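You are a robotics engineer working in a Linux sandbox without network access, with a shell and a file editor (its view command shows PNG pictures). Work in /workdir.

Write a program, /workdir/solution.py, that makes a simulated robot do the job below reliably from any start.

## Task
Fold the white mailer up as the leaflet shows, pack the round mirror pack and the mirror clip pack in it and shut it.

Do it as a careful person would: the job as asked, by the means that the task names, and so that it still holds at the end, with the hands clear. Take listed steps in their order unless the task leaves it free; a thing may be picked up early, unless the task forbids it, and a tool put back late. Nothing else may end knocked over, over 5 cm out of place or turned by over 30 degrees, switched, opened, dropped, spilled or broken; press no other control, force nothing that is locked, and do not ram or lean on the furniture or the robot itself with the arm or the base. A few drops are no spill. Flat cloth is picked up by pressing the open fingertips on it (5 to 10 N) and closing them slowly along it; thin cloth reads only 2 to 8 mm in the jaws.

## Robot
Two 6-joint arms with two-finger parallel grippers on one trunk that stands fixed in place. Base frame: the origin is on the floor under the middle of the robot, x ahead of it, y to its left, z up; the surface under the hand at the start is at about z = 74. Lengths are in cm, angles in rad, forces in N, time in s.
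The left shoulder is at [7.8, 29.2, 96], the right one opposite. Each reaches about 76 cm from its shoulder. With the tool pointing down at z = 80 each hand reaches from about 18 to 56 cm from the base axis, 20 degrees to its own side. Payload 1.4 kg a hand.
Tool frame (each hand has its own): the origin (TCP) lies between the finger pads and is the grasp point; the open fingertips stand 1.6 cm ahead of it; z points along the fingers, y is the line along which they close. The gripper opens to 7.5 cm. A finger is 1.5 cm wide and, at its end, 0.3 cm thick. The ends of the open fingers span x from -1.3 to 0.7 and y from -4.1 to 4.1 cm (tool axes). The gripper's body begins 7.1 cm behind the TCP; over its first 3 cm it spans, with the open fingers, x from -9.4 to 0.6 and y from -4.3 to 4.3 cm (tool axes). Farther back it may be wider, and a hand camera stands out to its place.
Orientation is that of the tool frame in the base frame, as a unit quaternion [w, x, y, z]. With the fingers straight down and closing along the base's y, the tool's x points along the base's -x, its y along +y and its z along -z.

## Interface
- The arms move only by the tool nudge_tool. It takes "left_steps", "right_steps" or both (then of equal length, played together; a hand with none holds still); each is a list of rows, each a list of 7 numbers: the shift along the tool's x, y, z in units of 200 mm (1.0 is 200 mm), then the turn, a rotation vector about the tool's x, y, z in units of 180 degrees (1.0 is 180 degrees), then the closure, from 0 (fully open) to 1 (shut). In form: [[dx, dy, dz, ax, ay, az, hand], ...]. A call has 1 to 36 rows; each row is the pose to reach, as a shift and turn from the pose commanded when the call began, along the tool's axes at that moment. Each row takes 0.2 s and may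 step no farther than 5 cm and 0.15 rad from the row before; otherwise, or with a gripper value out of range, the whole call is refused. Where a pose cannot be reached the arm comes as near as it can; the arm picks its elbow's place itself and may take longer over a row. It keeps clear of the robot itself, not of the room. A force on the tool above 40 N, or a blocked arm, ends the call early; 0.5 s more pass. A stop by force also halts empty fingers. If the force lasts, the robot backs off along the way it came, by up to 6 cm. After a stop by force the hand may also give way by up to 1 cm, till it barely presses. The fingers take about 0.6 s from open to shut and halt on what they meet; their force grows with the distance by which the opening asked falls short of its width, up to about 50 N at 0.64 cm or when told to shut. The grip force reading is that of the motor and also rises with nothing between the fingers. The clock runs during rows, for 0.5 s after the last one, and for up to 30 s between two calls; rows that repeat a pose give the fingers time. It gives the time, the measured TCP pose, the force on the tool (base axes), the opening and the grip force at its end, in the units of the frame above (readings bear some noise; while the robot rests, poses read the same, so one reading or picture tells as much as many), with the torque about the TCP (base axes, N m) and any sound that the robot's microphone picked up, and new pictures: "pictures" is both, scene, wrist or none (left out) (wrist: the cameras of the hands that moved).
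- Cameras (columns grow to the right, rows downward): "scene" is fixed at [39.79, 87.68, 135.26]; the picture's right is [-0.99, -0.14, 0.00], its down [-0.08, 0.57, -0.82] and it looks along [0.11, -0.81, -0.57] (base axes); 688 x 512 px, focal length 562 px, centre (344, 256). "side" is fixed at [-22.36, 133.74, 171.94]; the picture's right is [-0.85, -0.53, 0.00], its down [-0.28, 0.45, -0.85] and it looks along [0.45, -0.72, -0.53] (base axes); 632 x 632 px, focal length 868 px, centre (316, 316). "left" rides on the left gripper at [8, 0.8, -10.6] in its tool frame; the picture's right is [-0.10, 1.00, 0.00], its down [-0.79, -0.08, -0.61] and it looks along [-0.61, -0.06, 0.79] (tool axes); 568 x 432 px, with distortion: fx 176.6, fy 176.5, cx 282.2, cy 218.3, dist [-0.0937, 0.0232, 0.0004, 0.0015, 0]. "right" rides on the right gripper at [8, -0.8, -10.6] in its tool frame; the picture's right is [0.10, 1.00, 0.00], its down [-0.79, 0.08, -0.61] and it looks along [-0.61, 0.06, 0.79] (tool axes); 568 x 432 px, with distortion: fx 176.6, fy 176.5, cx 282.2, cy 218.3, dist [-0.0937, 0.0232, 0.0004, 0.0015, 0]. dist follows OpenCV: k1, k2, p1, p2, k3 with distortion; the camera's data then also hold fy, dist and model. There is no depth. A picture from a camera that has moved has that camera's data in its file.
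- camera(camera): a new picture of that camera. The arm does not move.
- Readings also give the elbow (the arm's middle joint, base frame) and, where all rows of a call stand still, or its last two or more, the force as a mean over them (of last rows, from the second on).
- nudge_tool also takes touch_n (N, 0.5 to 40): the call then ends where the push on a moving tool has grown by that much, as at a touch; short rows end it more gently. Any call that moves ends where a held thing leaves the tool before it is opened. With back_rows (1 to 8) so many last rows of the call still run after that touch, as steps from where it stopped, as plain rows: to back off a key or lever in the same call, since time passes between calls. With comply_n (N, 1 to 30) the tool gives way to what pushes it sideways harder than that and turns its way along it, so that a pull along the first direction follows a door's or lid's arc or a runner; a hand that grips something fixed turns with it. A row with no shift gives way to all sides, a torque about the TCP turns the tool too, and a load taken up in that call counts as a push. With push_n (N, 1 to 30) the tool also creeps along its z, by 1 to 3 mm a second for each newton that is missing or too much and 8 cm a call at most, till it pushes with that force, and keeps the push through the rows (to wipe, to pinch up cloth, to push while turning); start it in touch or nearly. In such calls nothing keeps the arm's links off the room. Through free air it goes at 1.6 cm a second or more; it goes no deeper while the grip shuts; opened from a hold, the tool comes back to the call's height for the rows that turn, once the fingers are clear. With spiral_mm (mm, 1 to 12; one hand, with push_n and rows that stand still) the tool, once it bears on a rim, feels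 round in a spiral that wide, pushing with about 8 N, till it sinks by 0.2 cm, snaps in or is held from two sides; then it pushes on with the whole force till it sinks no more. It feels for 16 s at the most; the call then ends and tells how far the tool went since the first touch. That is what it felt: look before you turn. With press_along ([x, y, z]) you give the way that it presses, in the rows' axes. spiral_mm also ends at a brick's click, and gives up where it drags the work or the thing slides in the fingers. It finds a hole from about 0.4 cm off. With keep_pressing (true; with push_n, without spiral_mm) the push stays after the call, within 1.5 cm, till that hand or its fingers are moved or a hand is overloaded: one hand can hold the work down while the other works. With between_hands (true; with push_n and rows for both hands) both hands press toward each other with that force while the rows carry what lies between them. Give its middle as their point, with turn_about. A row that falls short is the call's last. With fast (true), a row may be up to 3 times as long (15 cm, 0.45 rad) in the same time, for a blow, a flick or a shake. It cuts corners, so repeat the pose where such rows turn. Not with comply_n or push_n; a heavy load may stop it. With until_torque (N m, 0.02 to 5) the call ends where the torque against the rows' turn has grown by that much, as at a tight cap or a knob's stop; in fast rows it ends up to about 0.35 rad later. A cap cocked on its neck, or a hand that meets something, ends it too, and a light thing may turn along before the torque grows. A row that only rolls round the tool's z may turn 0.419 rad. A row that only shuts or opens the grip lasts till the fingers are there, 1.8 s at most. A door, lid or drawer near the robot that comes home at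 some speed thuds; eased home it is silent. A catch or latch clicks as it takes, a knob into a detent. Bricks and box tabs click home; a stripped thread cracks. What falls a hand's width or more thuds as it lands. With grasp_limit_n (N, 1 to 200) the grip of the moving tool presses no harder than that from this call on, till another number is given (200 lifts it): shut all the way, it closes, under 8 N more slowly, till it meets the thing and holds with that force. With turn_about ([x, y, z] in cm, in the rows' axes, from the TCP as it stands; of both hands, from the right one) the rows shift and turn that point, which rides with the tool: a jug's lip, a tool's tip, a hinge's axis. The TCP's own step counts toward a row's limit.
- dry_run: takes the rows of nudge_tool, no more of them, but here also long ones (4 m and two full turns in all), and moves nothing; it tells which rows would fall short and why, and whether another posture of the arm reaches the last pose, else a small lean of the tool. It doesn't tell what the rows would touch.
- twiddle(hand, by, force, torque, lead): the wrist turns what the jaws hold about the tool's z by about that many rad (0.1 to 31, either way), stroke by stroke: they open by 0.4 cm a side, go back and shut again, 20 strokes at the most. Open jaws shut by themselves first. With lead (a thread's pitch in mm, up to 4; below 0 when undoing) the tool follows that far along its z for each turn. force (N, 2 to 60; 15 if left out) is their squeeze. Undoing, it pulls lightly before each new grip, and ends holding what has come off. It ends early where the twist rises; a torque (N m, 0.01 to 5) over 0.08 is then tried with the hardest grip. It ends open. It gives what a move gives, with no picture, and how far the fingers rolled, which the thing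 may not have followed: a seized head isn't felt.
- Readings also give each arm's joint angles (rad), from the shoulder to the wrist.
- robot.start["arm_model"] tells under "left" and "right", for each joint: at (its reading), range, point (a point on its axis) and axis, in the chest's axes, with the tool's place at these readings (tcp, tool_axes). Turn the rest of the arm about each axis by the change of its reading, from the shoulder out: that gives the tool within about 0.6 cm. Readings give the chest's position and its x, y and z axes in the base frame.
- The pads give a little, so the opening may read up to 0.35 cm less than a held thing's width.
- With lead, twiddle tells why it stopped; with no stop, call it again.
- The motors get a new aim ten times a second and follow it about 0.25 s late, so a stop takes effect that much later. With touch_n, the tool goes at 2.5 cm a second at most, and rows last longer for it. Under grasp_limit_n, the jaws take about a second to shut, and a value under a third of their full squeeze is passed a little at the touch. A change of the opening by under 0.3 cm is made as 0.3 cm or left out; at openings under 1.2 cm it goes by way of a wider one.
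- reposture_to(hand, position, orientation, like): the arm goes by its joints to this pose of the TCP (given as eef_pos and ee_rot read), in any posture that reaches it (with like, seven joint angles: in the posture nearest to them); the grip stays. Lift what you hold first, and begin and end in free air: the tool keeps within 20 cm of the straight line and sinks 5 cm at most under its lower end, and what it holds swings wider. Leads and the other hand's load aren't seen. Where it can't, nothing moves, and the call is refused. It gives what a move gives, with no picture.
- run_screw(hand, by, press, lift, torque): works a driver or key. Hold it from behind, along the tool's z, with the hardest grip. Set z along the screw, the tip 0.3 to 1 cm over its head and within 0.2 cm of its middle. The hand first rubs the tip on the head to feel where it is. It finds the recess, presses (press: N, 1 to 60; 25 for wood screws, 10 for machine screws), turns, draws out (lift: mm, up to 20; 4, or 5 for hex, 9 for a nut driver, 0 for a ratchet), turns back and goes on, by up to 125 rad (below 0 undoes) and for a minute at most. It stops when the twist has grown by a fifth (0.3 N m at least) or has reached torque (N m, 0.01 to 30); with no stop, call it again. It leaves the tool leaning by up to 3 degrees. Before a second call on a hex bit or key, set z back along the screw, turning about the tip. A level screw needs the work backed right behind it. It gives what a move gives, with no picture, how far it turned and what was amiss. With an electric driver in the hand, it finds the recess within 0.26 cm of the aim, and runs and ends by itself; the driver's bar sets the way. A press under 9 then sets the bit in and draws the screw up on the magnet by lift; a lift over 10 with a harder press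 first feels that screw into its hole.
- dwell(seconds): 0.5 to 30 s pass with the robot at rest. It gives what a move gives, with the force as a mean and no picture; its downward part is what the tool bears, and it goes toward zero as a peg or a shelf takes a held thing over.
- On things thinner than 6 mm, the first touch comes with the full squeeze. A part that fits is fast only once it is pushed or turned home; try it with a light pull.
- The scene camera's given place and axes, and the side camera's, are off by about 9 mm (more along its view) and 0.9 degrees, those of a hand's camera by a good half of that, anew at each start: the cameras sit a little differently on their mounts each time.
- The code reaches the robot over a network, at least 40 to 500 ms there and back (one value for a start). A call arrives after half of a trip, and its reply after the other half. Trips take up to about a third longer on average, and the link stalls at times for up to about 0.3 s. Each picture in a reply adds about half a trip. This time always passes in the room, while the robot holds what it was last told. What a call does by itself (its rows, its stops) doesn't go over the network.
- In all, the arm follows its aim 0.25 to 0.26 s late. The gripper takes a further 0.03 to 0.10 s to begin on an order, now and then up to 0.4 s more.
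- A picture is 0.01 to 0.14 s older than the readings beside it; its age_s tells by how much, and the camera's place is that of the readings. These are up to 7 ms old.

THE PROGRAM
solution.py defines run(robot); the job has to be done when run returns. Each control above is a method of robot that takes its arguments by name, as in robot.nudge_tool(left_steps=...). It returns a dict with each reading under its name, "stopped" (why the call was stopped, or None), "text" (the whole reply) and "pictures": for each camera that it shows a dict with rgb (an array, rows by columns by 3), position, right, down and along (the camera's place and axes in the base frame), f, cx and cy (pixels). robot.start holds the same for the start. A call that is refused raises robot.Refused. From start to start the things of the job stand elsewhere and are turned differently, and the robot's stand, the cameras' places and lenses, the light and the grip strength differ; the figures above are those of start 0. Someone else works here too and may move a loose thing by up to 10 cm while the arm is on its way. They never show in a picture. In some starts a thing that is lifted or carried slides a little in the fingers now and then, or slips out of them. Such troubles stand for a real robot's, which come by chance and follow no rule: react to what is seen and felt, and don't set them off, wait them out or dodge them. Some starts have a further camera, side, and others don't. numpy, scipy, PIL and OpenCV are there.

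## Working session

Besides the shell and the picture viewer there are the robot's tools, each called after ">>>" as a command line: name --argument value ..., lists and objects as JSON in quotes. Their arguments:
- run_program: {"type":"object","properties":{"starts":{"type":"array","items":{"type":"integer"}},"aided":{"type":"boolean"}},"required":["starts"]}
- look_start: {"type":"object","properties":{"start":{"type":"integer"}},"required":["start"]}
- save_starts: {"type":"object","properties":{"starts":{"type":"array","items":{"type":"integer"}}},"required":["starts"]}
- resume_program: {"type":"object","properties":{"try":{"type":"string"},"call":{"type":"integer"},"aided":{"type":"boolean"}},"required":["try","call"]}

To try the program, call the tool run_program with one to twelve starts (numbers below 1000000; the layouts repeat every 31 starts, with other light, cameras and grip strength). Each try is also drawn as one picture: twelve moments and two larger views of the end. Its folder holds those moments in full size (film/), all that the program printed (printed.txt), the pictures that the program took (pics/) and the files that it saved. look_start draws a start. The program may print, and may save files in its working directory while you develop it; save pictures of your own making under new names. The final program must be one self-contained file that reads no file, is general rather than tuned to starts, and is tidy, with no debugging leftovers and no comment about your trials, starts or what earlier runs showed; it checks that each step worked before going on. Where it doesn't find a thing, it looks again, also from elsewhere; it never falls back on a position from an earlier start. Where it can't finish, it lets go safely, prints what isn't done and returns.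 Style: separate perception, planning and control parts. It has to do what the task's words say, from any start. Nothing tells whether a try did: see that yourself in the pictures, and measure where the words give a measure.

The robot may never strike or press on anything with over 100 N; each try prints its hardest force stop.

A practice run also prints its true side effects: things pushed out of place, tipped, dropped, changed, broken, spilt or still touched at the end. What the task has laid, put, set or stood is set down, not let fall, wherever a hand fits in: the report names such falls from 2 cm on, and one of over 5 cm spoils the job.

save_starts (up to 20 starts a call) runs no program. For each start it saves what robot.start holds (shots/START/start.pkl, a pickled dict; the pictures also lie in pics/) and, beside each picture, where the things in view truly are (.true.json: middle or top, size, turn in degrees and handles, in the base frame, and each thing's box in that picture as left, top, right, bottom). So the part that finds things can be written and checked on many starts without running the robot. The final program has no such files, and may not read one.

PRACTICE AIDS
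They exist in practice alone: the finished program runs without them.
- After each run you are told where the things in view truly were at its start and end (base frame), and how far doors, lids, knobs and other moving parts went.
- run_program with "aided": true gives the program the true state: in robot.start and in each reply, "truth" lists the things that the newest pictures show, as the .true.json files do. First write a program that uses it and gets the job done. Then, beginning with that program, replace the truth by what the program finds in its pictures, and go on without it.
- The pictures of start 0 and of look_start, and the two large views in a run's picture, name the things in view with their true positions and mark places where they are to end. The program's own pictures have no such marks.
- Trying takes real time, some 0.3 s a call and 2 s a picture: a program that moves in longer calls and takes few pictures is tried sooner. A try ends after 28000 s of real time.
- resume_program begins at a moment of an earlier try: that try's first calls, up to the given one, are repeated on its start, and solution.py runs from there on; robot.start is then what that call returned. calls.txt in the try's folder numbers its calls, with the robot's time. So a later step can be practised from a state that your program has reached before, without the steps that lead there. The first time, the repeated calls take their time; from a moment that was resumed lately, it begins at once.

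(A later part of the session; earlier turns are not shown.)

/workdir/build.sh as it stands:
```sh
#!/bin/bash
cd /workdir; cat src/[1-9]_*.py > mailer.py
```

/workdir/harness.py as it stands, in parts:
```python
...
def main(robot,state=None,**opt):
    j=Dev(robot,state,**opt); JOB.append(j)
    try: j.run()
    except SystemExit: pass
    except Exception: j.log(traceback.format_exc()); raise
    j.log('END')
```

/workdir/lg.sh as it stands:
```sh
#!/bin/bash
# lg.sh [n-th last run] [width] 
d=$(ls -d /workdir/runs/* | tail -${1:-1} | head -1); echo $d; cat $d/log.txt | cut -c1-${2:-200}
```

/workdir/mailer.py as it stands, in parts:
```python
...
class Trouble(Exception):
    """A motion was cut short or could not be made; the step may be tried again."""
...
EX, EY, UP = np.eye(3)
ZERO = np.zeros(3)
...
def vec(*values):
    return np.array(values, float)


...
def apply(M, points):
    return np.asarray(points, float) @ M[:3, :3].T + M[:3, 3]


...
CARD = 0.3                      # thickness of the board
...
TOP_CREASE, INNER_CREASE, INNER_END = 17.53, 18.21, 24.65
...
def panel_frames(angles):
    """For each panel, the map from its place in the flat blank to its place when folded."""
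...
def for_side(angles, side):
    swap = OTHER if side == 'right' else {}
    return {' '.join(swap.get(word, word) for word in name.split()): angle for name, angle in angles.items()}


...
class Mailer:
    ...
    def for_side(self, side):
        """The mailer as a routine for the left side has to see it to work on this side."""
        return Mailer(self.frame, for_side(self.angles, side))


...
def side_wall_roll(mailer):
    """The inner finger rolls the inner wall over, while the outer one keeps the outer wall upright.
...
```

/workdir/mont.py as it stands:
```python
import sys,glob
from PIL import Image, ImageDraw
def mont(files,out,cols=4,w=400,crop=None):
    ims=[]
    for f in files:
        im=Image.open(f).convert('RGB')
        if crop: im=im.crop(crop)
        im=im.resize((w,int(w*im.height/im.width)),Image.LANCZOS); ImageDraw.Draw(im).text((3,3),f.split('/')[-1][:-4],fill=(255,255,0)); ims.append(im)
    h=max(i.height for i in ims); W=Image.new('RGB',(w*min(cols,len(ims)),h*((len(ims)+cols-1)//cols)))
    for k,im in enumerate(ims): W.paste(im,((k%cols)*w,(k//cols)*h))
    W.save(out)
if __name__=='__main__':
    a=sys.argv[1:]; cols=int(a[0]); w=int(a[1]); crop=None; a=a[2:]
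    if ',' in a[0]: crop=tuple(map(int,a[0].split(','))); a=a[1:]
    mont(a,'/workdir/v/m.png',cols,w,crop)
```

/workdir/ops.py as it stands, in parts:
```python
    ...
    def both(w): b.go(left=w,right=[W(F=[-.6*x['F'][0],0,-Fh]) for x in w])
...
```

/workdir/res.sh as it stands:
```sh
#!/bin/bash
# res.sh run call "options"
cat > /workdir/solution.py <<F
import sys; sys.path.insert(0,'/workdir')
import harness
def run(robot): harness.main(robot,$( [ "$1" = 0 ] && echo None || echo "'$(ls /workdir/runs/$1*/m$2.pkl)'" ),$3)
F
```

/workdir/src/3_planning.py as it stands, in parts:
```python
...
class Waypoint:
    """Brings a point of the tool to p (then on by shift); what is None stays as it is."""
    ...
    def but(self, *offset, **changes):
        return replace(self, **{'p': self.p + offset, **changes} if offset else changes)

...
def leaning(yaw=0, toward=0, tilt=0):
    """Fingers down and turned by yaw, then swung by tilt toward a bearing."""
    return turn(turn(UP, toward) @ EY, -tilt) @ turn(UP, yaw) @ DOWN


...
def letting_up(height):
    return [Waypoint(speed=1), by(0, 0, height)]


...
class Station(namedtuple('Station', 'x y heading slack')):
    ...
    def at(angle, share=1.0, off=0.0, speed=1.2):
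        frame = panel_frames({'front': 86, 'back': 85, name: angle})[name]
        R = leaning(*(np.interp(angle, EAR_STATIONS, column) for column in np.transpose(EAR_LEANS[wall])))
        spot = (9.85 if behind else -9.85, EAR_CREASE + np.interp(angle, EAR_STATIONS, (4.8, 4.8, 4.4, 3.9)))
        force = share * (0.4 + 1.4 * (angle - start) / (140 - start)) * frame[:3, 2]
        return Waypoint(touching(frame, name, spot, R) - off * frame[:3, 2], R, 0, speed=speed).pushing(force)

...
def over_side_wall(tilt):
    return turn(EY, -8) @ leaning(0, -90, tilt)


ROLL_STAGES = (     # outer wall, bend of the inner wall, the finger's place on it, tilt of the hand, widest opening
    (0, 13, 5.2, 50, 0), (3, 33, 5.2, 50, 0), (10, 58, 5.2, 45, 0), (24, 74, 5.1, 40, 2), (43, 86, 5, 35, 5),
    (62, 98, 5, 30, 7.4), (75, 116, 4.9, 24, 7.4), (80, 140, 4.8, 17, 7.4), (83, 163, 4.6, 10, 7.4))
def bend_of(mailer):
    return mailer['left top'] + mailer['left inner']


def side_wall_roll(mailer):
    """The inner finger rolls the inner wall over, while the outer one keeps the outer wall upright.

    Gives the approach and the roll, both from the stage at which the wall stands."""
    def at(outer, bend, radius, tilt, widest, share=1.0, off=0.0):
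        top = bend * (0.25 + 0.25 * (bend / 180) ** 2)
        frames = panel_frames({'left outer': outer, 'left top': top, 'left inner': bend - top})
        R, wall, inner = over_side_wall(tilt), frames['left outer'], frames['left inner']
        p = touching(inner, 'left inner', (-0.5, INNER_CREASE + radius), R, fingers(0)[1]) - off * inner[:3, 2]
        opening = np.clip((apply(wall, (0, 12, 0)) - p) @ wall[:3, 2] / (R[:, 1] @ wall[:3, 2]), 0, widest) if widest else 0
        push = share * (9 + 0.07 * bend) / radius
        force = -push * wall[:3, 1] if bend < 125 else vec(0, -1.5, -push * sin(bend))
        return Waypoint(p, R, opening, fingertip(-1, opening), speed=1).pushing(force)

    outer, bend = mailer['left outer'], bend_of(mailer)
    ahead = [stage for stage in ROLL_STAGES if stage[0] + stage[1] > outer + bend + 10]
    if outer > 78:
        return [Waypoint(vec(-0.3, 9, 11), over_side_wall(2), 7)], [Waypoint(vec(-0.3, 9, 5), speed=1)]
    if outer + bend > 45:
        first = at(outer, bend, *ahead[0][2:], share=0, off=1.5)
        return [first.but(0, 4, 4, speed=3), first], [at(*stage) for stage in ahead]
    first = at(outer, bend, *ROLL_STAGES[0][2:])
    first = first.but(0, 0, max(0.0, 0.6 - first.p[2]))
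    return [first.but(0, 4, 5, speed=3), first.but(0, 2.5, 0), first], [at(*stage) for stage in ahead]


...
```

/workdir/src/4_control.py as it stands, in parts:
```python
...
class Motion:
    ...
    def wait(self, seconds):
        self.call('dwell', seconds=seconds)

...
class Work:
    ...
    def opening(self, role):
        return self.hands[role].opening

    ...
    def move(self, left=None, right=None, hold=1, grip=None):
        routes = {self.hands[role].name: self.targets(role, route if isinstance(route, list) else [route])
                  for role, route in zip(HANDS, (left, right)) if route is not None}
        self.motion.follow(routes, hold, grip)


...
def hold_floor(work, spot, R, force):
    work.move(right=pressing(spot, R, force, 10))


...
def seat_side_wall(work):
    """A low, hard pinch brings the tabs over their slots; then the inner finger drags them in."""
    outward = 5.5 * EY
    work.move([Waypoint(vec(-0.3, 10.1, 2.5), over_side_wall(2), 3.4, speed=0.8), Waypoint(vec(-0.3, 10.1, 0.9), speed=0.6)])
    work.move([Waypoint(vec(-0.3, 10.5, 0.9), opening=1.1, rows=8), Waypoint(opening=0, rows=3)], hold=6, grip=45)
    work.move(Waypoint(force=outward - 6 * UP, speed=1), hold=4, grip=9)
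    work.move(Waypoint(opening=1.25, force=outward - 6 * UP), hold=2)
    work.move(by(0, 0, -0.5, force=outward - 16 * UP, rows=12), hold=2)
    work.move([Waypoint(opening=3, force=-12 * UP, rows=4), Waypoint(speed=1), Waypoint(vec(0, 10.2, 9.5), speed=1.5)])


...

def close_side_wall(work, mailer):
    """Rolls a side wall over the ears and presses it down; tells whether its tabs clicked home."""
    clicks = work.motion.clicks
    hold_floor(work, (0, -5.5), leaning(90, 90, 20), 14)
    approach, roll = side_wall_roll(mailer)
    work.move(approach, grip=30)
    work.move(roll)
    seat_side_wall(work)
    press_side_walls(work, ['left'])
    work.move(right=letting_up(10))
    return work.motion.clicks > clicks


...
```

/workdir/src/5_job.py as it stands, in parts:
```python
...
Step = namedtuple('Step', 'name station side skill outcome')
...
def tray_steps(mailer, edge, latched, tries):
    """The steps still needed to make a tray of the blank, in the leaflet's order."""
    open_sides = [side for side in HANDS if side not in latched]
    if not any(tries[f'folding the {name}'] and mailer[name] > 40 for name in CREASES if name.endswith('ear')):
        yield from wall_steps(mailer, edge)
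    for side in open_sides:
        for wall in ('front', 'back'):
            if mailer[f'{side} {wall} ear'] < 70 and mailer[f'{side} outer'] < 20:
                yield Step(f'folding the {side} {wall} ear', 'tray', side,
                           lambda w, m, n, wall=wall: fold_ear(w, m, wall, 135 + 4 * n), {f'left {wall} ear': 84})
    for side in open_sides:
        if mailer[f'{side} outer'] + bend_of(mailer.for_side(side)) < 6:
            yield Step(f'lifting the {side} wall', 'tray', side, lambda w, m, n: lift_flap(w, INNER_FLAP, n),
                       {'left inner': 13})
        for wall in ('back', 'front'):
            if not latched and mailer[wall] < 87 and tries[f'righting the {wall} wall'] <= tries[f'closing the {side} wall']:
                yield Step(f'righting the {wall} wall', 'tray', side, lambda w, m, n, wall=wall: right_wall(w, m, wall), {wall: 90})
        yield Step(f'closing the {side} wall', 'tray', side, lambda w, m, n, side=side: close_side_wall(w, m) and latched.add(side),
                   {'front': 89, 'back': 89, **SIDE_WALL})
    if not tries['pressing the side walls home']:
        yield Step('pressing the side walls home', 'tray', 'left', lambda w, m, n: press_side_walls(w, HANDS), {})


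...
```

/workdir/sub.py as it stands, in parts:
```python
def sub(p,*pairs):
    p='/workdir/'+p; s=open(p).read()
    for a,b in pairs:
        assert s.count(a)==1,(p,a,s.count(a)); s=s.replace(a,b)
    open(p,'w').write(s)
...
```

```bash
cd /workdir && sed -n 28,180p src/2_perception.py
```

```text
        self.clear = cv2.dilate(hidden, np.ones((9, 9), np.uint8)) == 0
        # Wood is much warmer in colour than white card, in light and in shadow alike.
        lit = self.clear & (self.shade > np.percentile(self.shade[self.clear], 60) - 0.4)
        self.wood_warmth = np.median(self.warmth[lit & (self.warmth > np.percentile(self.warmth[lit], 92) - 0.22)])
        wood = lit & (np.abs(self.warmth - self.wood_warmth) < 0.08)
        self.wood_redness, self.wood_shade = np.median(self.redness[wood]), np.median(self.shade[wood])
        self.whiteness = np.clip((self.wood_warmth - 0.25 - self.warmth) / 0.12, -1, 1) * self.clear

    def project(self, points):
        """Pixels of base-frame points, and which of them lie well in front of the camera."""
        local = (points - self.camera[:3, 3]) @ self.camera[:3, :3]
        depth = np.maximum(local[..., 2], 0.25 * np.linalg.norm(local[..., :2], axis=-1) + 1e-6)
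        x, y = local[..., 0] / depth, local[..., 1] / depth
        k1, k2, p1, p2, k3 = self.distortion
        r = x * x + y * y
        radial = 1 + k1 * r + k2 * r * r + k3 * r ** 3
        bent = np.stack([x * radial + 2 * p1 * x * y + p2 * (r + 2 * x * x),
                         y * radial + p1 * (r + 2 * y * y) + 2 * p2 * x * y], -1)
        return bent * self.focal + self.centre, local[..., 2] >= depth

    def onto_plane(self, uv, z):
        """The point at height z that a pixel shows."""
        matrix = np.array([[self.focal[0], 0, self.centre[0]], [0, self.focal[1], self.centre[1]], [0, 0, 1]])
        x, y = cv2.undistortPoints(np.array([[uv]], float), matrix, np.array(self.distortion))[0, 0]
        ray = self.camera[:3, :3] @ vec(x, y, 1)
        return self.camera[:3, 3] + ray * (z - self.camera[2, 3]) / min(ray[2], -1e-3)

    @staticmethod
    def sample(image, uv):
        return map_coordinates(image, [uv[..., 1], uv[..., 0]], order=1, mode='nearest')

    def shows(self, uv):
        column, row = np.round(np.moveaxis(uv, -1, 0)).astype(int)
        inside = (row > 1) & (row < self.shape[0] - 2) & (column > 1) & (column < self.shape[1] - 2)
        return inside & self.clear[row * inside, column * inside]


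# ---- The table seen from above -------------------------------------------------------

CELL = 0.5
GRID_X, GRID_Y = np.meshgrid(np.arange(0, 100, CELL), np.arange(-75, 75, CELL), indexing='ij')
GRID = np.stack([GRID_X, GRID_Y], -1)


def from_above(view, table):
    """Maps over GRID: seen at all, whiteness, and bare wood."""
    uv, ahead = view.project(np.dstack([GRID, np.full(GRID_X.shape, table)]))
    seen = ahead & view.shows(uv) & (np.linalg.norm(GRID - view.camera[:2, 3], axis=-1) < 65)
    wood = ((np.abs(view.sample(view.warmth, uv) - view.wood_warmth) < 0.22)
            & (np.abs(view.sample(view.redness, uv) - view.wood_redness) < 0.1)
            & (view.sample(view.shade, uv) > view.wood_shade - 0.75))
    return seen, view.sample(view.whiteness, uv) * seen, wood & seen


def footprint(frame, points, margin=0.0):
    """Which table points (x, y) the flat blank covers."""
    local = (points - frame[:2, 3]) @ frame[:2, :2]
    return np.any([within(name, local, margin) for name in PANELS], axis=0)


def find_blank(view, table):
    """The flat blank's frame, by matching its shape to the white parts of the table."""
    whiteness = from_above(view, table)[1][::2, ::2].astype(np.float32)
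    reach = 38
    whiteness = cv2.copyMakeBorder(whiteness, *[reach] * 4, cv2.BORDER_CONSTANT, value=0)
    points = np.stack(np.meshgrid(*[np.arange(-reach, reach + 1.0)] * 2, indexing='ij'), -1)
    best = (-np.inf, None)
    for heading in range(-180, 180, 4):
        inside = footprint(planar(0, 0, heading), points, 0.2).astype(np.uint8)
        template = 2.0 * inside - cv2.dilate(inside, np.ones((9, 9), np.uint8))
        scores = cv2.matchTemplate(whiteness, template.astype(np.float32), cv2.TM_CCORR)
        i, j = np.unravel_index(scores.argmax(), scores.shape)
        if scores[i, j] > best[0]:
            best = (scores[i, j], planar(*GRID[2 * i, 2 * j], heading, table))
    return Mailer(best[1])


# ---- The mailer's edges in a picture ---------------------------------------------------

def sample_outlines():
    """Points along all outlines: panel index, place, outward normal, and whether it is a cut."""
    rows = []
    for index, (name, panel) in enumerate(PANELS.items()):
        neighbours = [n for n in PANELS if n == panel.parent or PANELS[n].parent == name]
        for a, b in zip(panel.outline, np.roll(panel.outline, -1, 0)):
            length = np.linalg.norm(b - a)
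            along = (b - a) / length
            outward = vec(along[1], -along[0])
            for step in np.arange(0.45, length - 0.4, 0.6):
                p = a + step * along
                in_thumb_notch = name == 'front' and p[0] < -13 and abs(p[1]) < 1.4
                on_tab = name.endswith('inner') and abs(p[1]) > 24.5 and 2 < abs(p[0]) < 5
                if not in_thumb_notch and not on_tab:
                    rows.append((index, *p, *outward, not any(within(n, p + 0.1 * outward) for n in neighbours)))
    rows = np.array(rows)
    flat = np.zeros(len(rows))
    return rows[:, 0].astype(int), np.c_[rows[:, 1:3], flat], np.c_[rows[:, 3:5], flat], rows[:, 5] > 0


RIM_PANEL, RIM_POINT, RIM_NORMAL, RIM_CUT = sample_outlines()
CARRIES = np.array([[name in carried_by(crease) for crease in CREASES] for name in PANELS])
SKYLINE, BROWN_CUT, STEP = range(3)     # card before the table, a cut that faces us, card before card
Edges = namedtuple('Edges', 'panel point uv normal kind')


def world_frames(mailer):
    return mailer.frame @ np.array(list(panel_frames(mailer.angles).values()))


def first_hit(frames, eye, points, skip):
    """Where the rays from the eye to the points first meet a panel, as a share of their length."""
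    nearest = np.full(len(points), np.inf)
    for index, name in enumerate(PANELS):
        to_panel = inverse(frames[index])
        origin, rays = apply(to_panel, eye), (points - eye) @ frames[index][:3, :3]
        share = (CARD / 2 - origin[2]) / np.where(np.abs(rays[:, 2]) < 1e-9, 1e-9, rays[:, 2])
        hit = (share > 0) & (skip != index) & within(name, origin + share[:, None] * rays, 0.1)
        nearest = np.where(hit, np.minimum(nearest, share), nearest)
    return nearest


def expected_edges(view, mailer, panels=None):
    """The edges that a view should show of the mailer."""
    chosen = np.ones(len(RIM_PANEL), bool) if panels is None else np.isin(
        RIM_PANEL, [list(PANELS).index(name) for name in panels])
    panel, cut = RIM_PANEL[chosen], RIM_CUT[chosen]
    frames, eye = world_frames(mailer), view.camera[:3, 3]
    R = frames[panel, :3, :3]
    middle = np.einsum('nij,nj->ni', R, RIM_POINT[chosen] + CARD / 2 * UP) + frames[panel, :3, 3]
    outward, sight = np.einsum('nij,nj->ni', R, RIM_NORMAL[chosen]), eye - middle
    distance = np.linalg.norm(sight, axis=1)
    sight /= distance[:, None]
    squareness = (sight * R[:, :, 2]).sum(1)
    face = R[:, :, 2] * np.sign(squareness)[:, None]
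    point = middle + CARD / 2 * face
    along = cross(face, outward)
    across = cross(along, sight) * np.sign((cross(along, sight) * outward).sum(1))[:, None]
    across /= np.linalg.norm(across, axis=1)[:, None] + 1e-9
    band = np.maximum((sight * outward).sum(1), 0) * CARD
    visible = first_hit(frames, eye, point - 0.15 * outward, panel) > 1 - 0.25 / distance
    beyond = first_hit(frames, eye, point + (band + 0.35)[:, None] * across, panel)
    kind = np.where(np.isinf(beyond), SKYLINE, np.where(cut & (band > 0.12), BROWN_CUT, STEP))
    point = np.where(((kind == SKYLINE) & (band > 0))[:, None], middle, point)
    uv, ahead = view.project(point)
    tangent = view.project(point + 0.05 * along)[0] - uv
    normal = np.c_[-tangent[:, 1], tangent[:, 0]] / (np.linalg.norm(tangent, axis=1)[:, None] + 1e-9)
    normal *= np.sign(((view.project(point + 0.05 * across)[0] - uv) * normal).sum(1))[:, None]
    ground_x = eye[0] + sight[:, 0] * (mailer.frame[2, 3] - eye[2]) / np.maximum(sight[:, 2], 1e-3)
    distinct = np.where(kind == SKYLINE, ground_x > view.table_edge,
                        cut & ((kind == BROWN_CUT) | (beyond > 1 + 1.0 / distance)))
    keep = (visible & ahead & distinct & (beyond > 1 - 0.6 / distance) & view.shows(uv)
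            & (np.abs((along * sight).sum(1)) < 0.97) & ((np.abs(squareness) > 0.08) | (kind == SKYLINE)))
    return Edges(panel[keep], point[keep], uv[keep], normal[keep], kind[keep])
```

```bash
cd /workdir && ./res.sh 0 0 "stop_at='packing'"; ls runs/090_start51/pics/*_right.png | tail -9 | tr '\n' ' '; python mont.py 4 400 $(ls runs/090_start51/pics/*_right.png | tail -10 | head -8)
```

```text
runs/090_start51/pics/275_right.png runs/090_start51/pics/286_right.png runs/090_start51/pics/303_right.png runs/090_start51/pics/312_right.png runs/090_start51/pics/331_right.png runs/090_start51/pics/348_right.png runs/090_start51/pics/365_right.png runs/090_start51/pics/382_right.png runs/090_start51/pics/399_right.png 
```

View /workdir/v/m.png

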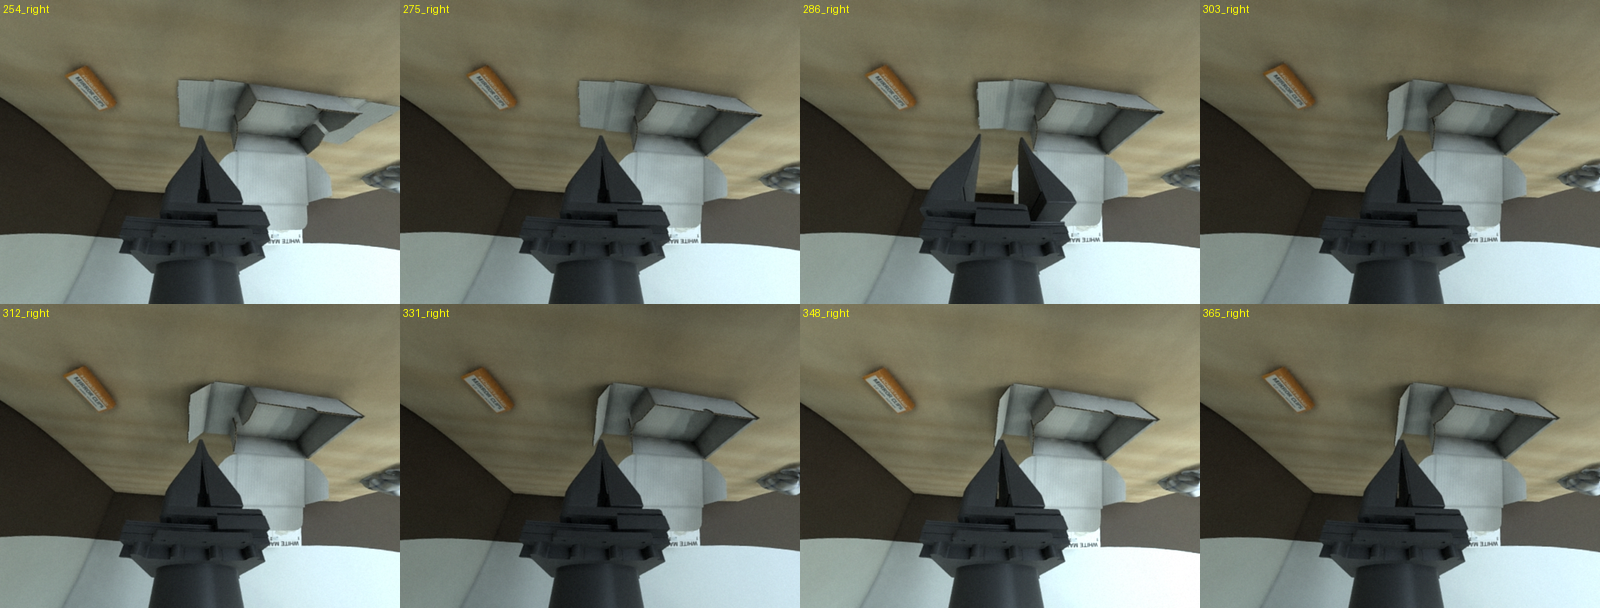

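```bash
cd /workdir && ./res.sh 0 0 "stop_at='packing',verbose='closing the'"
```

```text
(no output)
```

>>> run_program --starts '[51]' --aided true

```text
start 51: the program ran to its end; ended at 1193 s after 426 calls; force stops 1, the hardest at 40 N; side effects: none; picture: runs/091_start51/film.png
truly, at the start (base frame, cm): white mailer middle [39.7, 22.3, 74.1], turned -55.0 degrees; round mirror pack middle [35.0, 51.2, 75.0], turned -180.0 degrees; white mailer inside top [40.0, 22.6, 74.3], turned -55.0 degrees; mirror clip pack middle [43.4, -19.6, 75.0], turned -35.0 degrees; white mailer left wall top middle [29.3, 36.9, 74.1], turned to 0.0 degrees (shut 90.0, open 0.0); white mailer left outer wall middle [31.4, 33.9, 74.1], turned to 0.0 degrees (shut 90.0, open 0.0); white mailer left inner wall middle [27.2, 39.9, 74.1], turned to 0.0 degrees (shut 90.0, open 0.0); white mailer left back ear middle [39.9, 39.0, 74.1], turned to 0.0 degrees (shut 90.0, open 0.0); white mailer left front ear middle [23.8, 27.6, 74.1], turned to -0.0 degrees (shut 90.0, open 0.0); white mailer left lid wing middle [48.9, 43.9, 74.1], turned to 0.0 degrees (shut 90.0, open 0.0); white mailer back wall middle [47.8, 28.1, 74.1], turned to -0.0 degrees (shut 90.0, open 0.0); white mailer front wall middle [31.5, 16.5, 74.1], turned to 0.0 degrees (shut 90.0, open 0.0); white mailer lid middle [55.8, 33.8, 74.1], turned to 0.0 degrees (shut 90.0, open 0.0); white mailer right outer wall middle [47.9, 10.7, 74.1], turned to 0.0 degrees (shut 90.0, open 0.0); white mailer right back ear middle [55.5, 17.0, 74.1], turned to 0.0 degrees (shut 90.0, open 0.0); white mailer tuck flap middle [63.6, 39.3, 74.1], turned to -0.0 degrees (shut 90.0, open 0.0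)
truly, at the end (base frame, cm): white mailer middle [39.3, -0.7, 74.1], turned -91.0 degrees; round mirror pack middle [35.6, 53.1, 75.0], turned 159.0 degrees; white mailer inside top [39.7, -0.7, 74.3], turned -91.0 degrees; mirror clip pack middle [35.4, -43.6, 75.0], turned 19.0 degrees; white mailer right inner wall middle [38.8, -19.6, 77.7], turned to 74.9 degrees (shut 90.0, open 0.0); white mailer left wall top middle [39.6, 9.9, 80.8], turned to 90.9 degrees (shut 90.0, open 0.0); white mailer right front ear middle [35.3, -11.9, 77.3], turned to 74.2 degrees (shut 90.0, open 0.0); white mailer left outer wall middle [39.6, 10.2, 77.5], turned to 89.6 degrees (shut 90.0, open 0.0); white mailer left lid wing middle [49.2, 11.2, 86.9], turned to 16.0 degrees (shut 90.0, open 0.0); white mailer left inner wall middle [39.6, 9.5, 77.5], turned to 88.5 degrees (shut 90.0, open 0.0); white mailer right lid wing middle [49.2, -13.1, 86.5], turned to -1.2 degrees (shut 90.0, open 0.0); white mailer right wall top middle [38.9, -18.5, 74.4], turned to 0.3 degrees (shut 90.0, open 0.0); white mailer right outer wall middle [39.0, -14.8, 74.3], turned to 2.4 degrees (shut 90.0, open 0.0); white mailer right back ear middle [42.8, -11.8, 77.4], turned to 80.0 degrees (shut 90.0, open 0.0); white mailer front wall middle [32.7, -0.5, 77.5], turned to 91.0 degrees (shut 90.0, open 0.0); white mailer lid middle [49.4, -0.9, 86.4], turned to -30.4 degrees (shut 90.0, open 0.0)
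truly, parts that move: white mailer left wall top turns from 90 (shut) to 0 (open) degrees: 0 at the start, -1.3 to 95.3 on the way, 90.9 at the end; white mailer left outer wall turns from 90 (shut) to 0 (open) degrees: 0 at the start, -0.1 to 90.3 on the way, 89.6 at the end; white mailer left inner wall turns from 90 (shut) to 0 (open) degrees: 0 at the start, -0.1 to 109.7 on the way, 88.5 at the end; white mailer left back ear turns from 90 (shut) to 0 (open) degrees: 0 at the start, -70.3 to 140.3 on the way, 89.6 at the end; white mailer left front ear turns from 90 (shut) to 0 (open) degrees: -0 at the start, -37 to 133.6 on the way, 89.6 at the end; white mailer left lid wing turns from 90 (shut) to 0 (open) degrees: 0 at the start, 0 to 45.2 on the way, 16 at the end; white mailer back wall turns from 90 (shut) to 0 (open) degrees: -0 at the start, -0.1 to 158.7 on the way, 89.1 at the end; white mailer front wall turns from 90 (shut) to 0 (open) degrees: 0 at the start, 0 to 149.2 on the way, 91 at the end
Trouble with closing the right wall: stopped in row 1 (right hand): the force on the tool passed its limit at 40 N (the readings are from after the stop)
Gave up (closing the right wall failed 6 times). Not done: folding the tray, packing, shutting the lid.
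```

```bash
cd /workdir; grep -n "" runs/091_start51/log.txt | sed -n '/lifting the left wall/,$p' | cut -d: -f2- | cut -c1-220 | head -90
```

```text
[240 681] == lifting the left wall 
[252 711]    (40.0 0.2 -0.0) li=12 
[252 711] == righting the back wall 
[262 728]    (39.9 0.1 0.1) b=92 
[262 728] == righting the front wall 
[272 746]    (40.0 -0.1 0.3) f=90 
[272 746] == closing the left wall 
[273 754]     . r [-0.1 -5.4  0.1] err [-0.1  0.1  0.1] F [-0. -1. 19.] o 0.0
[274 759]     . l [-0.6 23.1  1. ] err [-0.1 -0.4  0.4] F [ 4.  4. -4.] o 0.0
[275 765]     . l [-0.5  9.6  3.2] err [-0.  -0.4  0.6] F [-5.  4.  6.] o 2.29
[276 767]     . l [-0.2  9.3  1.4] err [ 0.1 -0.8  0.5] F [1. 1. 5.] o 3.37
[277 771]     . l [-0.1 10.5  1.3] err [ 0.2 -0.   0.4] F [ 5. -4.  0.] o 0.89
[278 773]     . l [-0.3 10.9  1.2] err [0.  0.4 0.3] F [ 2. -8. 12.] o 0.89
[279 775]     . l [-0.5 11.2  0.4] err [-0.2  0.7 -0.5] F [-0. -6.  6.] o 1.33
[280 778]   ! heard: click, click
[280 778]     . l [-0.5 11.2  0.1] err [-0.2  0.7 -0.3] F [-1. -6. 19.] o 1.33
[281 782]     . l [-0.   9.9  9.5] err [-0.  -0.3  0. ] F [ 0.  0. -2.] o 3.0
[282 786]     . l [-0.1  9.8  9.7] err [-0.1 -0.4  0.2] F [ 0.  1. -3.] o 0.07
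[283 790]     . l [-0.4 10.   6.5] err [-0.4 -0.2 -0.6] F [-1.  1. 20.] o 0.07
[284 792]     . l [-0.   9.6 11.4] err [-0.  -0.6  0.3] F [-1.  1. -2.] o 0.07
[285 795]     . r [-0.  -5.2 10.3] err [-0.   0.3  0.3] F [-1. -2. -2.] o 0.0
[290 799]    (40.1 0.1 0.3) lfe=90 lbe=90 lo=90 lt=90 li=90 
[290 799] == lifting the right wall 
[302 829]    (40.1 -0.0 0.7) ri=12 
[302 829] == closing the right wall 
[303 838]     . r [-0.1 -5.5  0.3] err [-0.1 -0.   0.3] F [ 1. -0. 22.] o 0.07
[304 842]     . l [ 0.3 24.6  0.8] err [0.8 1.1 0.2] rot [ 1. -2.  1.] F [ 2. 10. -1.] o 0.0
[305 848]     . l [-0.5  9.4  2.7] err [-0.  -0.6  0. ] F [-5.  3.  2.] o 2.33
[306 850]     . l [-0.2 10.   1.1] err [ 0.1 -0.1  0.2] F [1. 1. 3.] o 3.44
[307 855]     . l [-0.3 10.4  0.9] err [-0.  -0.1  0. ] F [ 4. -4.  0.] o 0.22
[308 858]     . l [-0.5 11.9  0.6] err [-0.2  1.4 -0.3] rot [3. 0. 0.] F [-3. -3.  8.] o 0.44
[309 858]   STOP stopped in row 1 (right hand): the force on the tool passed its limit at 40 N (the readings are from after the stop); the commanded pose is now the measured one
[309 858]     . l [-0.7 12.5  0. ] err [0. 0. 0.] F [0. 1. 3.] o 1.26
[309 858] PRINT Trouble with closing the right wall: stopped in row 1 (right hand): the force on the tool passed its limit at 40 N (the readings are from after the stop)
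[310 860]     . l [40.   5.4  0.5] err [-0. -0. -0.] F [1. 1. 6.] o 0.07
[311 862]     . l [39.9  7.7  7.1] err [-0.1 -0.   0. ] F [-1.  0. -4.] o 0.07
[312 863]     . l [40.1  7.7 15.1] err [ 0.1 -0.1  0.2] F [-1. -1. -3.] o 0.07
[314 866]     . l [39.5 13.1  0.1] err [-0.1  0.6  0.1] F [-1.  0.  3.] o 3.03
[315 868]     . l [38.9 12.4  6.9] err [ 0.1  0.1 -0.1] F [ 1.  1. -3.] o 3.03
[316 869]     . l [39.  12.3 15.2] err [0.3 0.  0.1] F [ 0.  2. -2.] o 3.03
[322 874]    (40.3 0.2 0.2) f=91 rfe=72 rbe=71 ri=24 
[322 874] == closing the right wall 1
[323 884]     . r [-0.2 -5.6  0.3] err [-0.2 -0.1  0.3] F [-0. -1. 21.] o 0.07
[324 888]     . l [-0.6 22.7  1.5] err [-0.1 -0.6  0.3] F [ 5.  4. -4.] o 0.0
[325 894]     . l [-0.6  9.5  2.6] err [-0.1 -0.5  0. ] F [-6.  3.  2.] o 2.29
[326 896]     . l [-0.2 10.1  1. ] err [ 0.1 -0.   0.1] F [ 1. -0.  3.] o 3.44
[327 901]     . l [-0.3 10.4  0.8] err [ 0.  -0.1 -0.1] F [ 5. -4.  1.] o 0.22
[328 903]     . l [-0.4 11.9  0.6] err [-0.1  1.4 -0.3] rot [ 3. -0. -0.] F [ 2. -5.  7.] o 0.44
[329 904]     . l [-0.9 12.8  0. ] err [-0.6  2.3 -0.9] rot [5. 1. 0.] F [-1. -2.  6.] o 1.26
[330 908]     . l [-0.7 12.8 -0. ] err [-0.4  2.3 -0.4] rot [5. 1. 0.] F [-2. -1. 20.] o 1.26
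[331 912]     . l [ 0.1 10.   9.6] err [ 0.1 -0.2  0.1] F [-1.  1. -3.] o 2.96
[332 916]     . l [ 0.1 10.   9.6] err [ 0.1 -0.2  0.1] F [ 1.  0. -3.] o 0.0
[333 920]     . l [-2.  11.2  2.6] err [-2.   1.  -4.5] rot [2. 5. 0.] F [1. 0. 3.] o 0.0
[334 922]     . l [ 0.1  9.9 11.4] err [ 0.1 -0.3  0.3] F [ 0.  1. -2.] o 0.0
[335 924]     . r [ 0.1 -5.1 10.1] err [0.1 0.4 0.1] F [-1. -1. -2.] o 0.07
[340 929]    (40.3 0.1 0.2) rfe=65 rbe=80 rt=32 ri=41 
[340 929] == folding the right front ear 1
[350 972]    (40.3 0.1 0.2) rfe=92 
[350 972] == closing the right wall 2
[351 981]     . r [-0.1 -5.5  0.3] err [-0.1  0.   0.3] F [-0. -0. 20.] o 0.07
[352 985]     . l [-0.4 22.3  4.1] err [0. 0. 0.] F [1. 2. 2.] o 2.0
[353 990]     . l [-0.6  9.3  2.6] err [-0.2 -0.7 -0.1] F [-5.  3.  1.] o 2.37
[354 992]     . l [-0.4 10.1  0.7] err [-0.1 -0.  -0.2] F [0. 0. 2.] o 3.37
[355 998]     . l [-0.3 10.4  0.8] err [ 0.  -0.1 -0.1] F [ 6. -5.  0.] o 0.22
[356 1000]     . l [-0.4 11.6  0.6] err [-0.1  1.1 -0.3] rot [3. 0. 0.] F [-0. -4.  8.] o 0.41
[357 1001]     . l [-0.8 12.7  0. ] err [-0.5  2.2 -0.9] rot [5. 1. 0.] F [-0. -2.  5.] o 1.29
[358 1005]     . l [-0.7 12.7 -0. ] err [-0.4  2.2 -0.4] rot [5. 1. 0.] F [ 1. -4. 19.] o 1.29
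[359 1009]     . l [0.1 9.9 9.6] err [ 0.1 -0.3  0.1] F [ 2.  1. -4.] o 3.03
[360 1012]     . l [-0.   9.9  9.6] err [-0.  -0.3  0.1] F [ 0.  1. -4.] o 0.0
[361 1016]     . l [-2.  11.   2.8] err [-2.   0.8 -4.3] rot [2. 5. 0.] F [ 1. -0.  3.] o 0.0
[362 1019]     . l [-0.   9.8 11.3] err [-0.  -0.4  0.2] F [-1.  1. -2.] o 0.0
[363 1021]     . r [ 0.1 -5.1 10.3] err [0.1 0.4 0.3] F [ 0. -0. -2.] o 0.07
[368 1026]    (40.4 0.0 0.1) rfe=75 
[368 1026] == closing the right wall 3
[369 1036]     . r [-0.2 -5.5  0.3] err [-0.2  0.   0.3] F [-2. -1. 19.] o 0.07
[370 1039]     . l [-0.4 22.2  4.2] err [0. 0. 0.] F [0. 2. 3.] o 2.0
[371 1044]     . l [-0.7  9.3  2.6] err [-0.2 -0.7 -0.1] F [-6.  3.  1.] o 2.41
[372 1046]     . l [-0.4 10.2  0.9] err [-0.1  0.1  0. ] F [-0.  1.  1.] o 3.4
[373 1051]     . l [-0.3 10.4  0.8] err [-0.  -0.1 -0.1] F [ 6. -5.  0.] o 0.22
[374 1053]     . l [-0.4 11.4  0.7] err [-0.1  0.9 -0.2] rot [2. 0. 0.] F [ 2. -5. 10.] o 0.33
[375 1054]     . l [-0.9 12.5  0. ] err [-0.6  2.  -0.9] rot [4. 1. 1.] F [ 0. -3.  5.] o 1.26
[376 1058]     . l [-0.8 12.5 -0. ] err [-0.5  2.  -0.4] rot [4. 1. 1.] F [-2. -2. 20.] o 1.26
[377 1062]     . l [ 0.1 10.1  9.5] err [ 0.1 -0.1  0. ] F [-1.  1. -3.] o 3.0
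[378 1066]     . l [0.  9.9 9.7] err [ 0.  -0.3  0.2] F [ 2.  1. -3.] o 0.0
[379 1070]     . l [-2.  11.1  2.8] err [-2.   0.9 -4.3] rot [2. 5. 0.] F [ 1. -0.  3.] o 0.0
[380 1072]     . l [-0.1 10.  11.4] err [-0.1 -0.2  0.3] F [-0.  1. -3.] o 0.0
[381 1074]     . r [-0.1 -5.2 10.3] err [-0.1  0.3  0.3] F [-0. -1. -2.] o 0.07
[386 1079]    (40.4 0.0 0.0)  
[386 1079] == closing the right wall 4
[387 1089]     . r [-0.2 -5.5  0.3] err [-0.2 -0.   0.3] F [ 1. -1. 22.] o 0.07
```

```bash
cd /workdir && grep -v "    \. " runs/091_start51/log.txt | cut -c1-200 | head -70; for r in runs/08[2-9]*/log.txt; do echo $r $(grep -A1 -E "== folding the .* ear" $r | grep -oE "[lr][fb]e=[0-9]+" | tr '\n' ' '); done
```

```text
[38 81] calibration 14 median 0.18 p75 0.22 max 0.32 last 0.09
[40 81] SURVEY (40.2 22.9 36.8)  z 74.02 edge 18.0 true (39.7 22.3 35.2)  47s
[42 88]   pack round  [34.81 51.79 74.02] 92 true [34.79 51.57 75.02] 0.0 0
[43 90] == moving the round mirror pack aside 
[47 94]   pack round  [34.84 52.16 74.02] 1 true [34.79 51.57 75.02] 0.0 0
[56 109]   pack round  [35.51 54.08 74.02] 160 true [35.34 53.49 75.02] 159.0 0
[59 114]   pack mirror [ 44.41 -19.14  74.02] 146 true [ 45.14 -18.97  75.02] 145.0 0
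[60 115] == moving the mirror clip pack aside 
[64 120]   pack mirror [ 44.72 -18.6   74.02] 147 true [ 45.14 -18.97  75.02] 145.0 0
[73 139]   pack mirror [ 37.36 -43.32  74.02] 20 true [ 37.81 -43.18  75.02] 19.0 0
[79 145]    (40.2 23.0 36.8)  
[79 145] == moving the mailer for back 
[98 174]    (35.9 8.5 9.6)  
[98 174] == moving the mailer for back 1
[108 193]    (34.0 6.9 3.3)  
[108 193] == lifting a wing 
[120 223]    (33.9 6.8 3.0) lw=21 
[120 223] == raising the back wall 
[135 291]    (33.3 7.1 6.2) b=87 l=-30 lbe=-39 lw=12 rbe=-37 
[135 291] == moving the mailer for front 
[149 316]    (39.4 2.2 2.4)  
[149 316] == lifting the front wall 
[163 360]    (39.4 2.3 2.8) f=8 
[163 360] == raising the front wall 
[175 418]    (40.8 2.7 -3.8) lbe=-36 
[175 418] == raising the front wall 1
[187 478]    (42.3 3.1 -11.2) f=89 lfe=-18 rfe=-19 
[188 483] == moving the mailer for tray 
[198 503]    (40.0 0.2 0.2) lbe=-38 
[198 503] == folding the left front ear 
[208 545]    (40.0 0.0 -0.1) f=77 lfe=80 
[208 545] == folding the left back ear 
[219 592]    (40.0 0.0 -0.1) lbe=85 
[219 592] == folding the right front ear 
[229 634]    (40.0 0.2 0.1) rfe=82 
[229 634] == folding the right back ear 
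[240 681]    (40.0 0.2 0.1) b=80 rbe=84 
[240 681] == lifting the left wall 
[252 711]    (40.0 0.2 -0.0) li=12 
[252 711] == righting the back wall 
[262 728]    (39.9 0.1 0.1) b=92 
[262 728] == righting the front wall 
[272 746]    (40.0 -0.1 0.3) f=90 
[272 746] == closing the left wall 
[280 778]   ! heard: click, click
[290 799]    (40.1 0.1 0.3) lfe=90 lbe=90 lo=90 lt=90 li=90 
[290 799] == lifting the right wall 
[302 829]    (40.1 -0.0 0.7) ri=12 
[302 829] == closing the right wall 
[309 858]   STOP stopped in row 1 (right hand): the force on the tool passed its limit at 40 N (the readings are from after the stop); the commanded pose is now the measured one
[309 858] PRINT Trouble with closing the right wall: stopped in row 1 (right hand): the force on the tool passed its limit at 40 N (the readings are from after the stop)
[322 874]    (40.3 0.2 0.2) f=91 rfe=72 rbe=71 ri=24 
[322 874] == closing the right wall 1
[340 929]    (40.3 0.1 0.2) rfe=65 rbe=80 rt=32 ri=41 
[340 929] == folding the right front ear 1
[350 972]    (40.3 0.1 0.2) rfe=92 
[350 972] == closing the right wall 2
[368 1026]    (40.4 0.0 0.1) rfe=75 
[368 1026] == closing the right wall 3
[386 1079]    (40.4 0.0 0.0)  
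[386 1079] == closing the right wall 4
[404 1132]    (40.4 0.0 0.0)  
[404 1132] == closing the right wall 5
[422 1185]    (40.4 -0.0 -0.0)  
[422 1185] == closing the right wall 6
[422 1185] PRINT Gave up (closing the right wall failed 6 times). Not done: folding the tray, packing, shutting the lid.
[426 1192] END
runs/082_start20/log.txt lfe=82 lbe=87 rfe=83 rbe=83
runs/082_start30/log.txt lfe=83 lbe=85 rfe=81 rbe=84
runs/082_start7/log.txt lfe=4 lfe=85 lbe=85 rfe=82 rbe=82
runs/083_start7/log.txt
runs/084_start7/log.txt
runs/085_start20/log.txt
runs/086_start20/log.txt
runs/087_start20/log.txt
runs/088_start20/log.txt
runs/089_start0/log.txt lfe=81 lbe=83 rfe=82 rbe=81
runs/089_start10/log.txt lfe=84 lbe=86 rfe=81 rbe=84
runs/089_start13/log.txt lfe=85 lbe=84 rfe=82 rbe=83
runs/089_start27/log.txt lfe=80 lbe=84 rfe=83 rbe=82
```

```bash
cd /workdir && cat sub.py && python - <<'E'
from sub import *
sub('src/3_planning.py',
("""    first = at(outer, bend, *ROLL_STAGES[0][2:])
    first = first.but(0, 0, max(0.0, 0.6 - first.p[2]))
    return [first.but(0, 4, 5, speed=3), first.but(0, 2.5, 0), first], [at(*stage) for stage in ahead]
""","""    first = at(outer, bend, *ROLL_STAGES[0][2:], share=0)
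    low = first.but(0, 0.3, 0.2 - first.p[2], force=-1.5 * UP, speed=0.6)
    return [low.but(0, 4, 5, speed=3), low.but(0, 2.2, 0, speed=1), low], [at(*stage) for stage in ahead]


def inner_wall_handle(outer, slope, out=0.0):
    \"\"\"The jaws on the inner wall, which stands at `slope` to the table.\"\"\"
    frame = panel_frames({'left outer': outer, 'left top': (slope - outer) / 4,
                          'left inner': (slope - outer) * 3 / 4})['left inner']
    R = over_side_wall(90 - slope)
    return Waypoint(apply(frame, (-0.5, INNER_END - 2.3, CARD / 2)) - out * R[:, 2], R, speed=1)
"""))
sub('src/4_control.py',
("""rows=3)], hold=6, grip=45)
""","""rows=3)], hold=6, grip=45)
    if work.opening('left') < 0.55:
        raise Trouble('the side wall has slipped off the finger')
"""),
("""def close_side_wall(""","""def raise_outer_wall(work, mailer):
    \"\"\"Lifts a flat outer wall by its inner wall, where that is bent too far for a finger to roll both.\"\"\"
    start, slope = mailer['left outer'], mailer['left outer'] + bend_of(mailer)
    hold_floor(work, (0, -5.5), leaning(90, 90, 20), 14)
    work.move([inner_wall_handle(start, slope, 7).but(opening=4.5, speed=3), inner_wall_handle(start, slope)])
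    work.move(Waypoint(opening=0), hold=8, grip=30)
    if not 0.08 < work.opening('left') < 0.8:
        raise Trouble('the jaws missed the inner wall')
    work.move([inner_wall_handle(outer, np.interp(outer, (start, 80), (slope, 110))) for outer in np.linspace(start, 80, 6)])
    work.wait(10)
    work.move([inner_wall_handle(outer, 105) for outer in (65, 50, 40)])
    work.move([Waypoint(opening=3.5, rows=4), inner_wall_handle(40, 105, 5).but(speed=2)])
    work.move(right=letting_up(10))


def close_side_wall("""))
sub('src/5_job.py',
("""        for wall in ('back', 'front'):
            if not latched and""","""        if mailer[f'{side} outer'] < 20 and bend_of(mailer.for_side(side)) > 40:
            yield Step(f'raising the {side} wall', 'tray', side, lambda w, m, n: raise_outer_wall(w, m),
                       {'left outer': 42})
        for wall in ('back', 'front'):
            if not latched and"""),
("if mailer[f'{side} {wall} ear'] < 70 and","if mailer[f'{side} {wall} ear'] < 75 and"))
E
./build.sh; ./res.sh 091 302 "steps=1,verbose='closing the'"
```

```text
def sub(p,*pairs):
    p='/workdir/'+p; s=open(p).read()
    for a,b in pairs:
        assert s.count(a)==1,(p,a,s.count(a)); s=s.replace(a,b)
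    open(p,'w').write(s)
def cut(p,a,b,new=''):
    p='/workdir/'+p; s=open(p).read(); i=s.index(a); j=len(s) if b is None else s.index(b,i); open(p,'w').write(s[:i]+new+s[j:])
```

>>> resume_program --try "091_start51" --call 302 --aided true

```text
start 51: the program ran to its end; ended at 890 s after 26 calls; force stops 0; side effects: none; picture: runs/092_start51/film.png
truly, at the start (base frame, cm): white mailer middle [39.7, 22.3, 74.1], turned -55.0 degrees; round mirror pack middle [35.0, 51.2, 75.0], turned -180.0 degrees; white mailer inside top [40.0, 22.6, 74.3], turned -55.0 degrees; mirror clip pack middle [43.4, -19.6, 75.0], turned -35.0 degrees; white mailer left wall top middle [29.3, 36.9, 74.1], turned to 0.0 degrees (shut 90.0, open 0.0); white mailer left outer wall middle [31.4, 33.9, 74.1], turned to 0.0 degrees (shut 90.0, open 0.0); white mailer left inner wall middle [27.2, 39.9, 74.1], turned to 0.0 degrees (shut 90.0, open 0.0); white mailer left back ear middle [39.9, 39.0, 74.1], turned to 0.0 degrees (shut 90.0, open 0.0); white mailer left front ear middle [23.8, 27.6, 74.1], turned to -0.0 degrees (shut 90.0, open 0.0); white mailer left lid wing middle [48.9, 43.9, 74.1], turned to 0.0 degrees (shut 90.0, open 0.0); white mailer back wall middle [47.8, 28.1, 74.1], turned to -0.0 degrees (shut 90.0, open 0.0); white mailer front wall middle [31.5, 16.5, 74.1], turned to 0.0 degrees (shut 90.0, open 0.0); white mailer lid middle [55.8, 33.8, 74.1], turned to 0.0 degrees (shut 90.0, open 0.0); white mailer right outer wall middle [47.9, 10.7, 74.1], turned to 0.0 degrees (shut 90.0, open 0.0); white mailer right back ear middle [55.5, 17.0, 74.1], turned to 0.0 degrees (shut 90.0, open 0.0); white mailer tuck flap middle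 [63.6, 39.3, 74.1], turned to -0.0 degrees (shut 90.0, open 0.0)
truly, at the end (base frame, cm): white mailer middle [39.2, -0.8, 74.1], turned -91.0 degrees; round mirror pack middle [35.6, 53.1, 75.0], turned 159.0 degrees; white mailer inside top [39.6, -0.8, 74.3], turned -91.0 degrees; mirror clip pack middle [35.4, -43.6, 75.0], turned 19.0 degrees; white mailer left wall top middle [39.3, 9.8, 80.8], turned to 92.3 degrees (shut 90.0, open 0.0); white mailer right wall top middle [39.0, -11.3, 80.8], turned to 92.9 degrees (shut 90.0, open 0.0); white mailer left outer wall middle [39.3, 10.1, 77.5], turned to 89.6 degrees (shut 90.0, open 0.0); white mailer left lid wing middle [49.0, 11.2, 86.8], turned to 16.0 degrees (shut 90.0, open 0.0); white mailer right outer wall middle [39.0, -11.6, 77.5], turned to 89.6 degrees (shut 90.0, open 0.0); white mailer left inner wall middle [39.3, 9.4, 77.5], turned to 87.1 degrees (shut 90.0, open 0.0); white mailer right inner wall middle [39.0, -10.9, 77.5], turned to 86.4 degrees (shut 90.0, open 0.0); white mailer right lid wing middle [49.3, -13.1, 86.4], turned to -1.4 degrees (shut 90.0, open 0.0); white mailer front wall middle [32.5, -0.7, 77.5], turned to 89.2 degrees (shut 90.0, open 0.0); white mailer lid middle [49.3, -0.9, 86.4], turned to -30.9 degrees (shut 90.0, open 0.0); white mailer back wall middle [45.9, -0.9, 77.5], turned to 89.1 degrees (shut 90.0, open 0.0); white mailer tuck flap middle [54.3, -1.0, 94.4], turned to 0.2 degrees (shut 90.0, open 0.0)
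truly, parts that move: white mailer left wall top turns from 90 (shut) to 0 (open) degrees: 0 at the start, -1.3 to 95.3 on the way, 92.3 at the end; white mailer left outer wall turns from 90 (shut) to 0 (open) degrees: 0 at the start, -0.1 to 90.3 on the way, 89.6 at the end; white mailer left inner wall turns from 90 (shut) to 0 (open) degrees: 0 at the start, -0.1 to 109.7 on the way, 87.1 at the end; white mailer left back ear turns from 90 (shut) to 0 (open) degrees: 0 at the start, -70.3 to 140.3 on the way, 89.6 at the end; white mailer left front ear turns from 90 (shut) to 0 (open) degrees: -0 at the start, -37 to 133.6 on the way, 89.6 at the end; white mailer left lid wing turns from 90 (shut) to 0 (open) degrees: 0 at the start, 0 to 45.2 on the way, 16 at the end; white mailer back wall turns from 90 (shut) to 0 (open) degrees: -0 at the start, -0.1 to 158.7 on the way, 89.1 at the end; white mailer front wall turns from 90 (shut) to 0 (open) degrees: 0 at the start, 0 to 149.2 on the way, 89.2 at the end
```

```bash
cd /workdir; ./lg.sh
```

```text
/workdir/runs/092_start51
[307 832]    (40.2 -0.1 0.5)  
[307 832] == closing the right wall 
[308 840]     . r [-0.1 -5.5  0.3] err [-0.1 -0.   0.3] F [ 1.  1. 21.] o 0.07
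[309 845]     . l [-0.1 24.7  0. ] err [ 0.4  0.8 -0.2] F [ 4.  4. -2.] o 0.0
[310 852]   ! stopped in row 27 (right hand): the held thing left the tool; the commanded pose is now the measured one
[310 852]   STOP stopped in row 27 (right hand): the held thing left the tool; the commanded pose is now the measured one
[311 853]     . l [-0.6  9.6  3.3] err [-0.1 -0.4  0.7] F [ 0.  0. -1.] o 2.22
[312 855]     . l [-0.2  9.3  1.2] err [ 0.1 -0.8  0.3] F [-0. -0.  3.] o 3.44
[313 859]     . l [-0.1 10.4  1.2] err [ 0.2 -0.1  0.3] F [ 5. -4. -0.] o 0.89
[314 861]     . l [-0.2 10.7  1.2] err [0.1 0.2 0.3] F [ 1. -8. 11.] o 0.89
[315 863]   ! heard: click, click
[315 863]     . l [-0.3 11.   0.4] err [ 0.   0.5 -0.5] F [ 1. -6.  6.] o 1.33
[316 866]     . l [-0.2 11.  -0.1] err [ 0.1  0.5 -0.5] F [-2. -5. 18.] o 1.33
[317 870]     . l [ 0.  10.   9.6] err [ 0.  -0.2  0.1] F [ 0.  0. -4.] o 3.03
[318 874]     . l [0.  9.9 9.8] err [ 0.  -0.3  0.3] F [ 1.  0. -3.] o 0.0
[319 878]     . l [-0.2 10.1  6.6] err [-0.2 -0.1 -0.5] F [-0.  2. 22.] o 0.0
[320 880]     . l [ 0.   9.7 11.3] err [ 0.  -0.5  0.2] F [-1.  2. -3.] o 0.0
[321 883]     . r [ 0.  -5.1 10.1] err [0.  0.4 0.1] F [ 0. -0. -3.] o 0.07
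[328 889]    (40.3 -0.1 0.5) rfe=90 rbe=90 ro=90 rt=90 ri=90 
[328 889] END
```

```bash
cd /workdir && cat > solution.py <<'E'
import sys; sys.path.insert(0,'/workdir')
import harness, mailer as M
from mailer import *
def csw(work, mailer):
    hold_floor(work, (0, -5.5), leaning(90, 90, 20), 14)
    approach, roll = side_wall_roll(mailer)
    low=approach[-1]
    for z,f in ((0.2,vec(0,0,-1.5)),(0.35,vec(0,-2,-0.5)),(0.5,vec(0,-2,0)),(0.35,vec(0,-4,0))):
        w=low.but(0,0,z-0.2,force=f)
        work.move([w.but(0,4,5,speed=3,force=ZERO),w.but(0,2.2,0,speed=1,force=f*UP)],grip=30)
        work.move(w.but(0,1.1,0)); work.move(w); work.move(w.but(0,-0.5,0.2)); work.move(w.but(0,2.5,0.3,force=ZERO))
    raise SystemExit
M.close_side_wall=csw
def run(robot): harness.main(robot,'/workdir/runs/091_start51/m302.pkl',steps=1,verbose='closing the',deep=('side','scene'))
E
```

```text
(no output)
```

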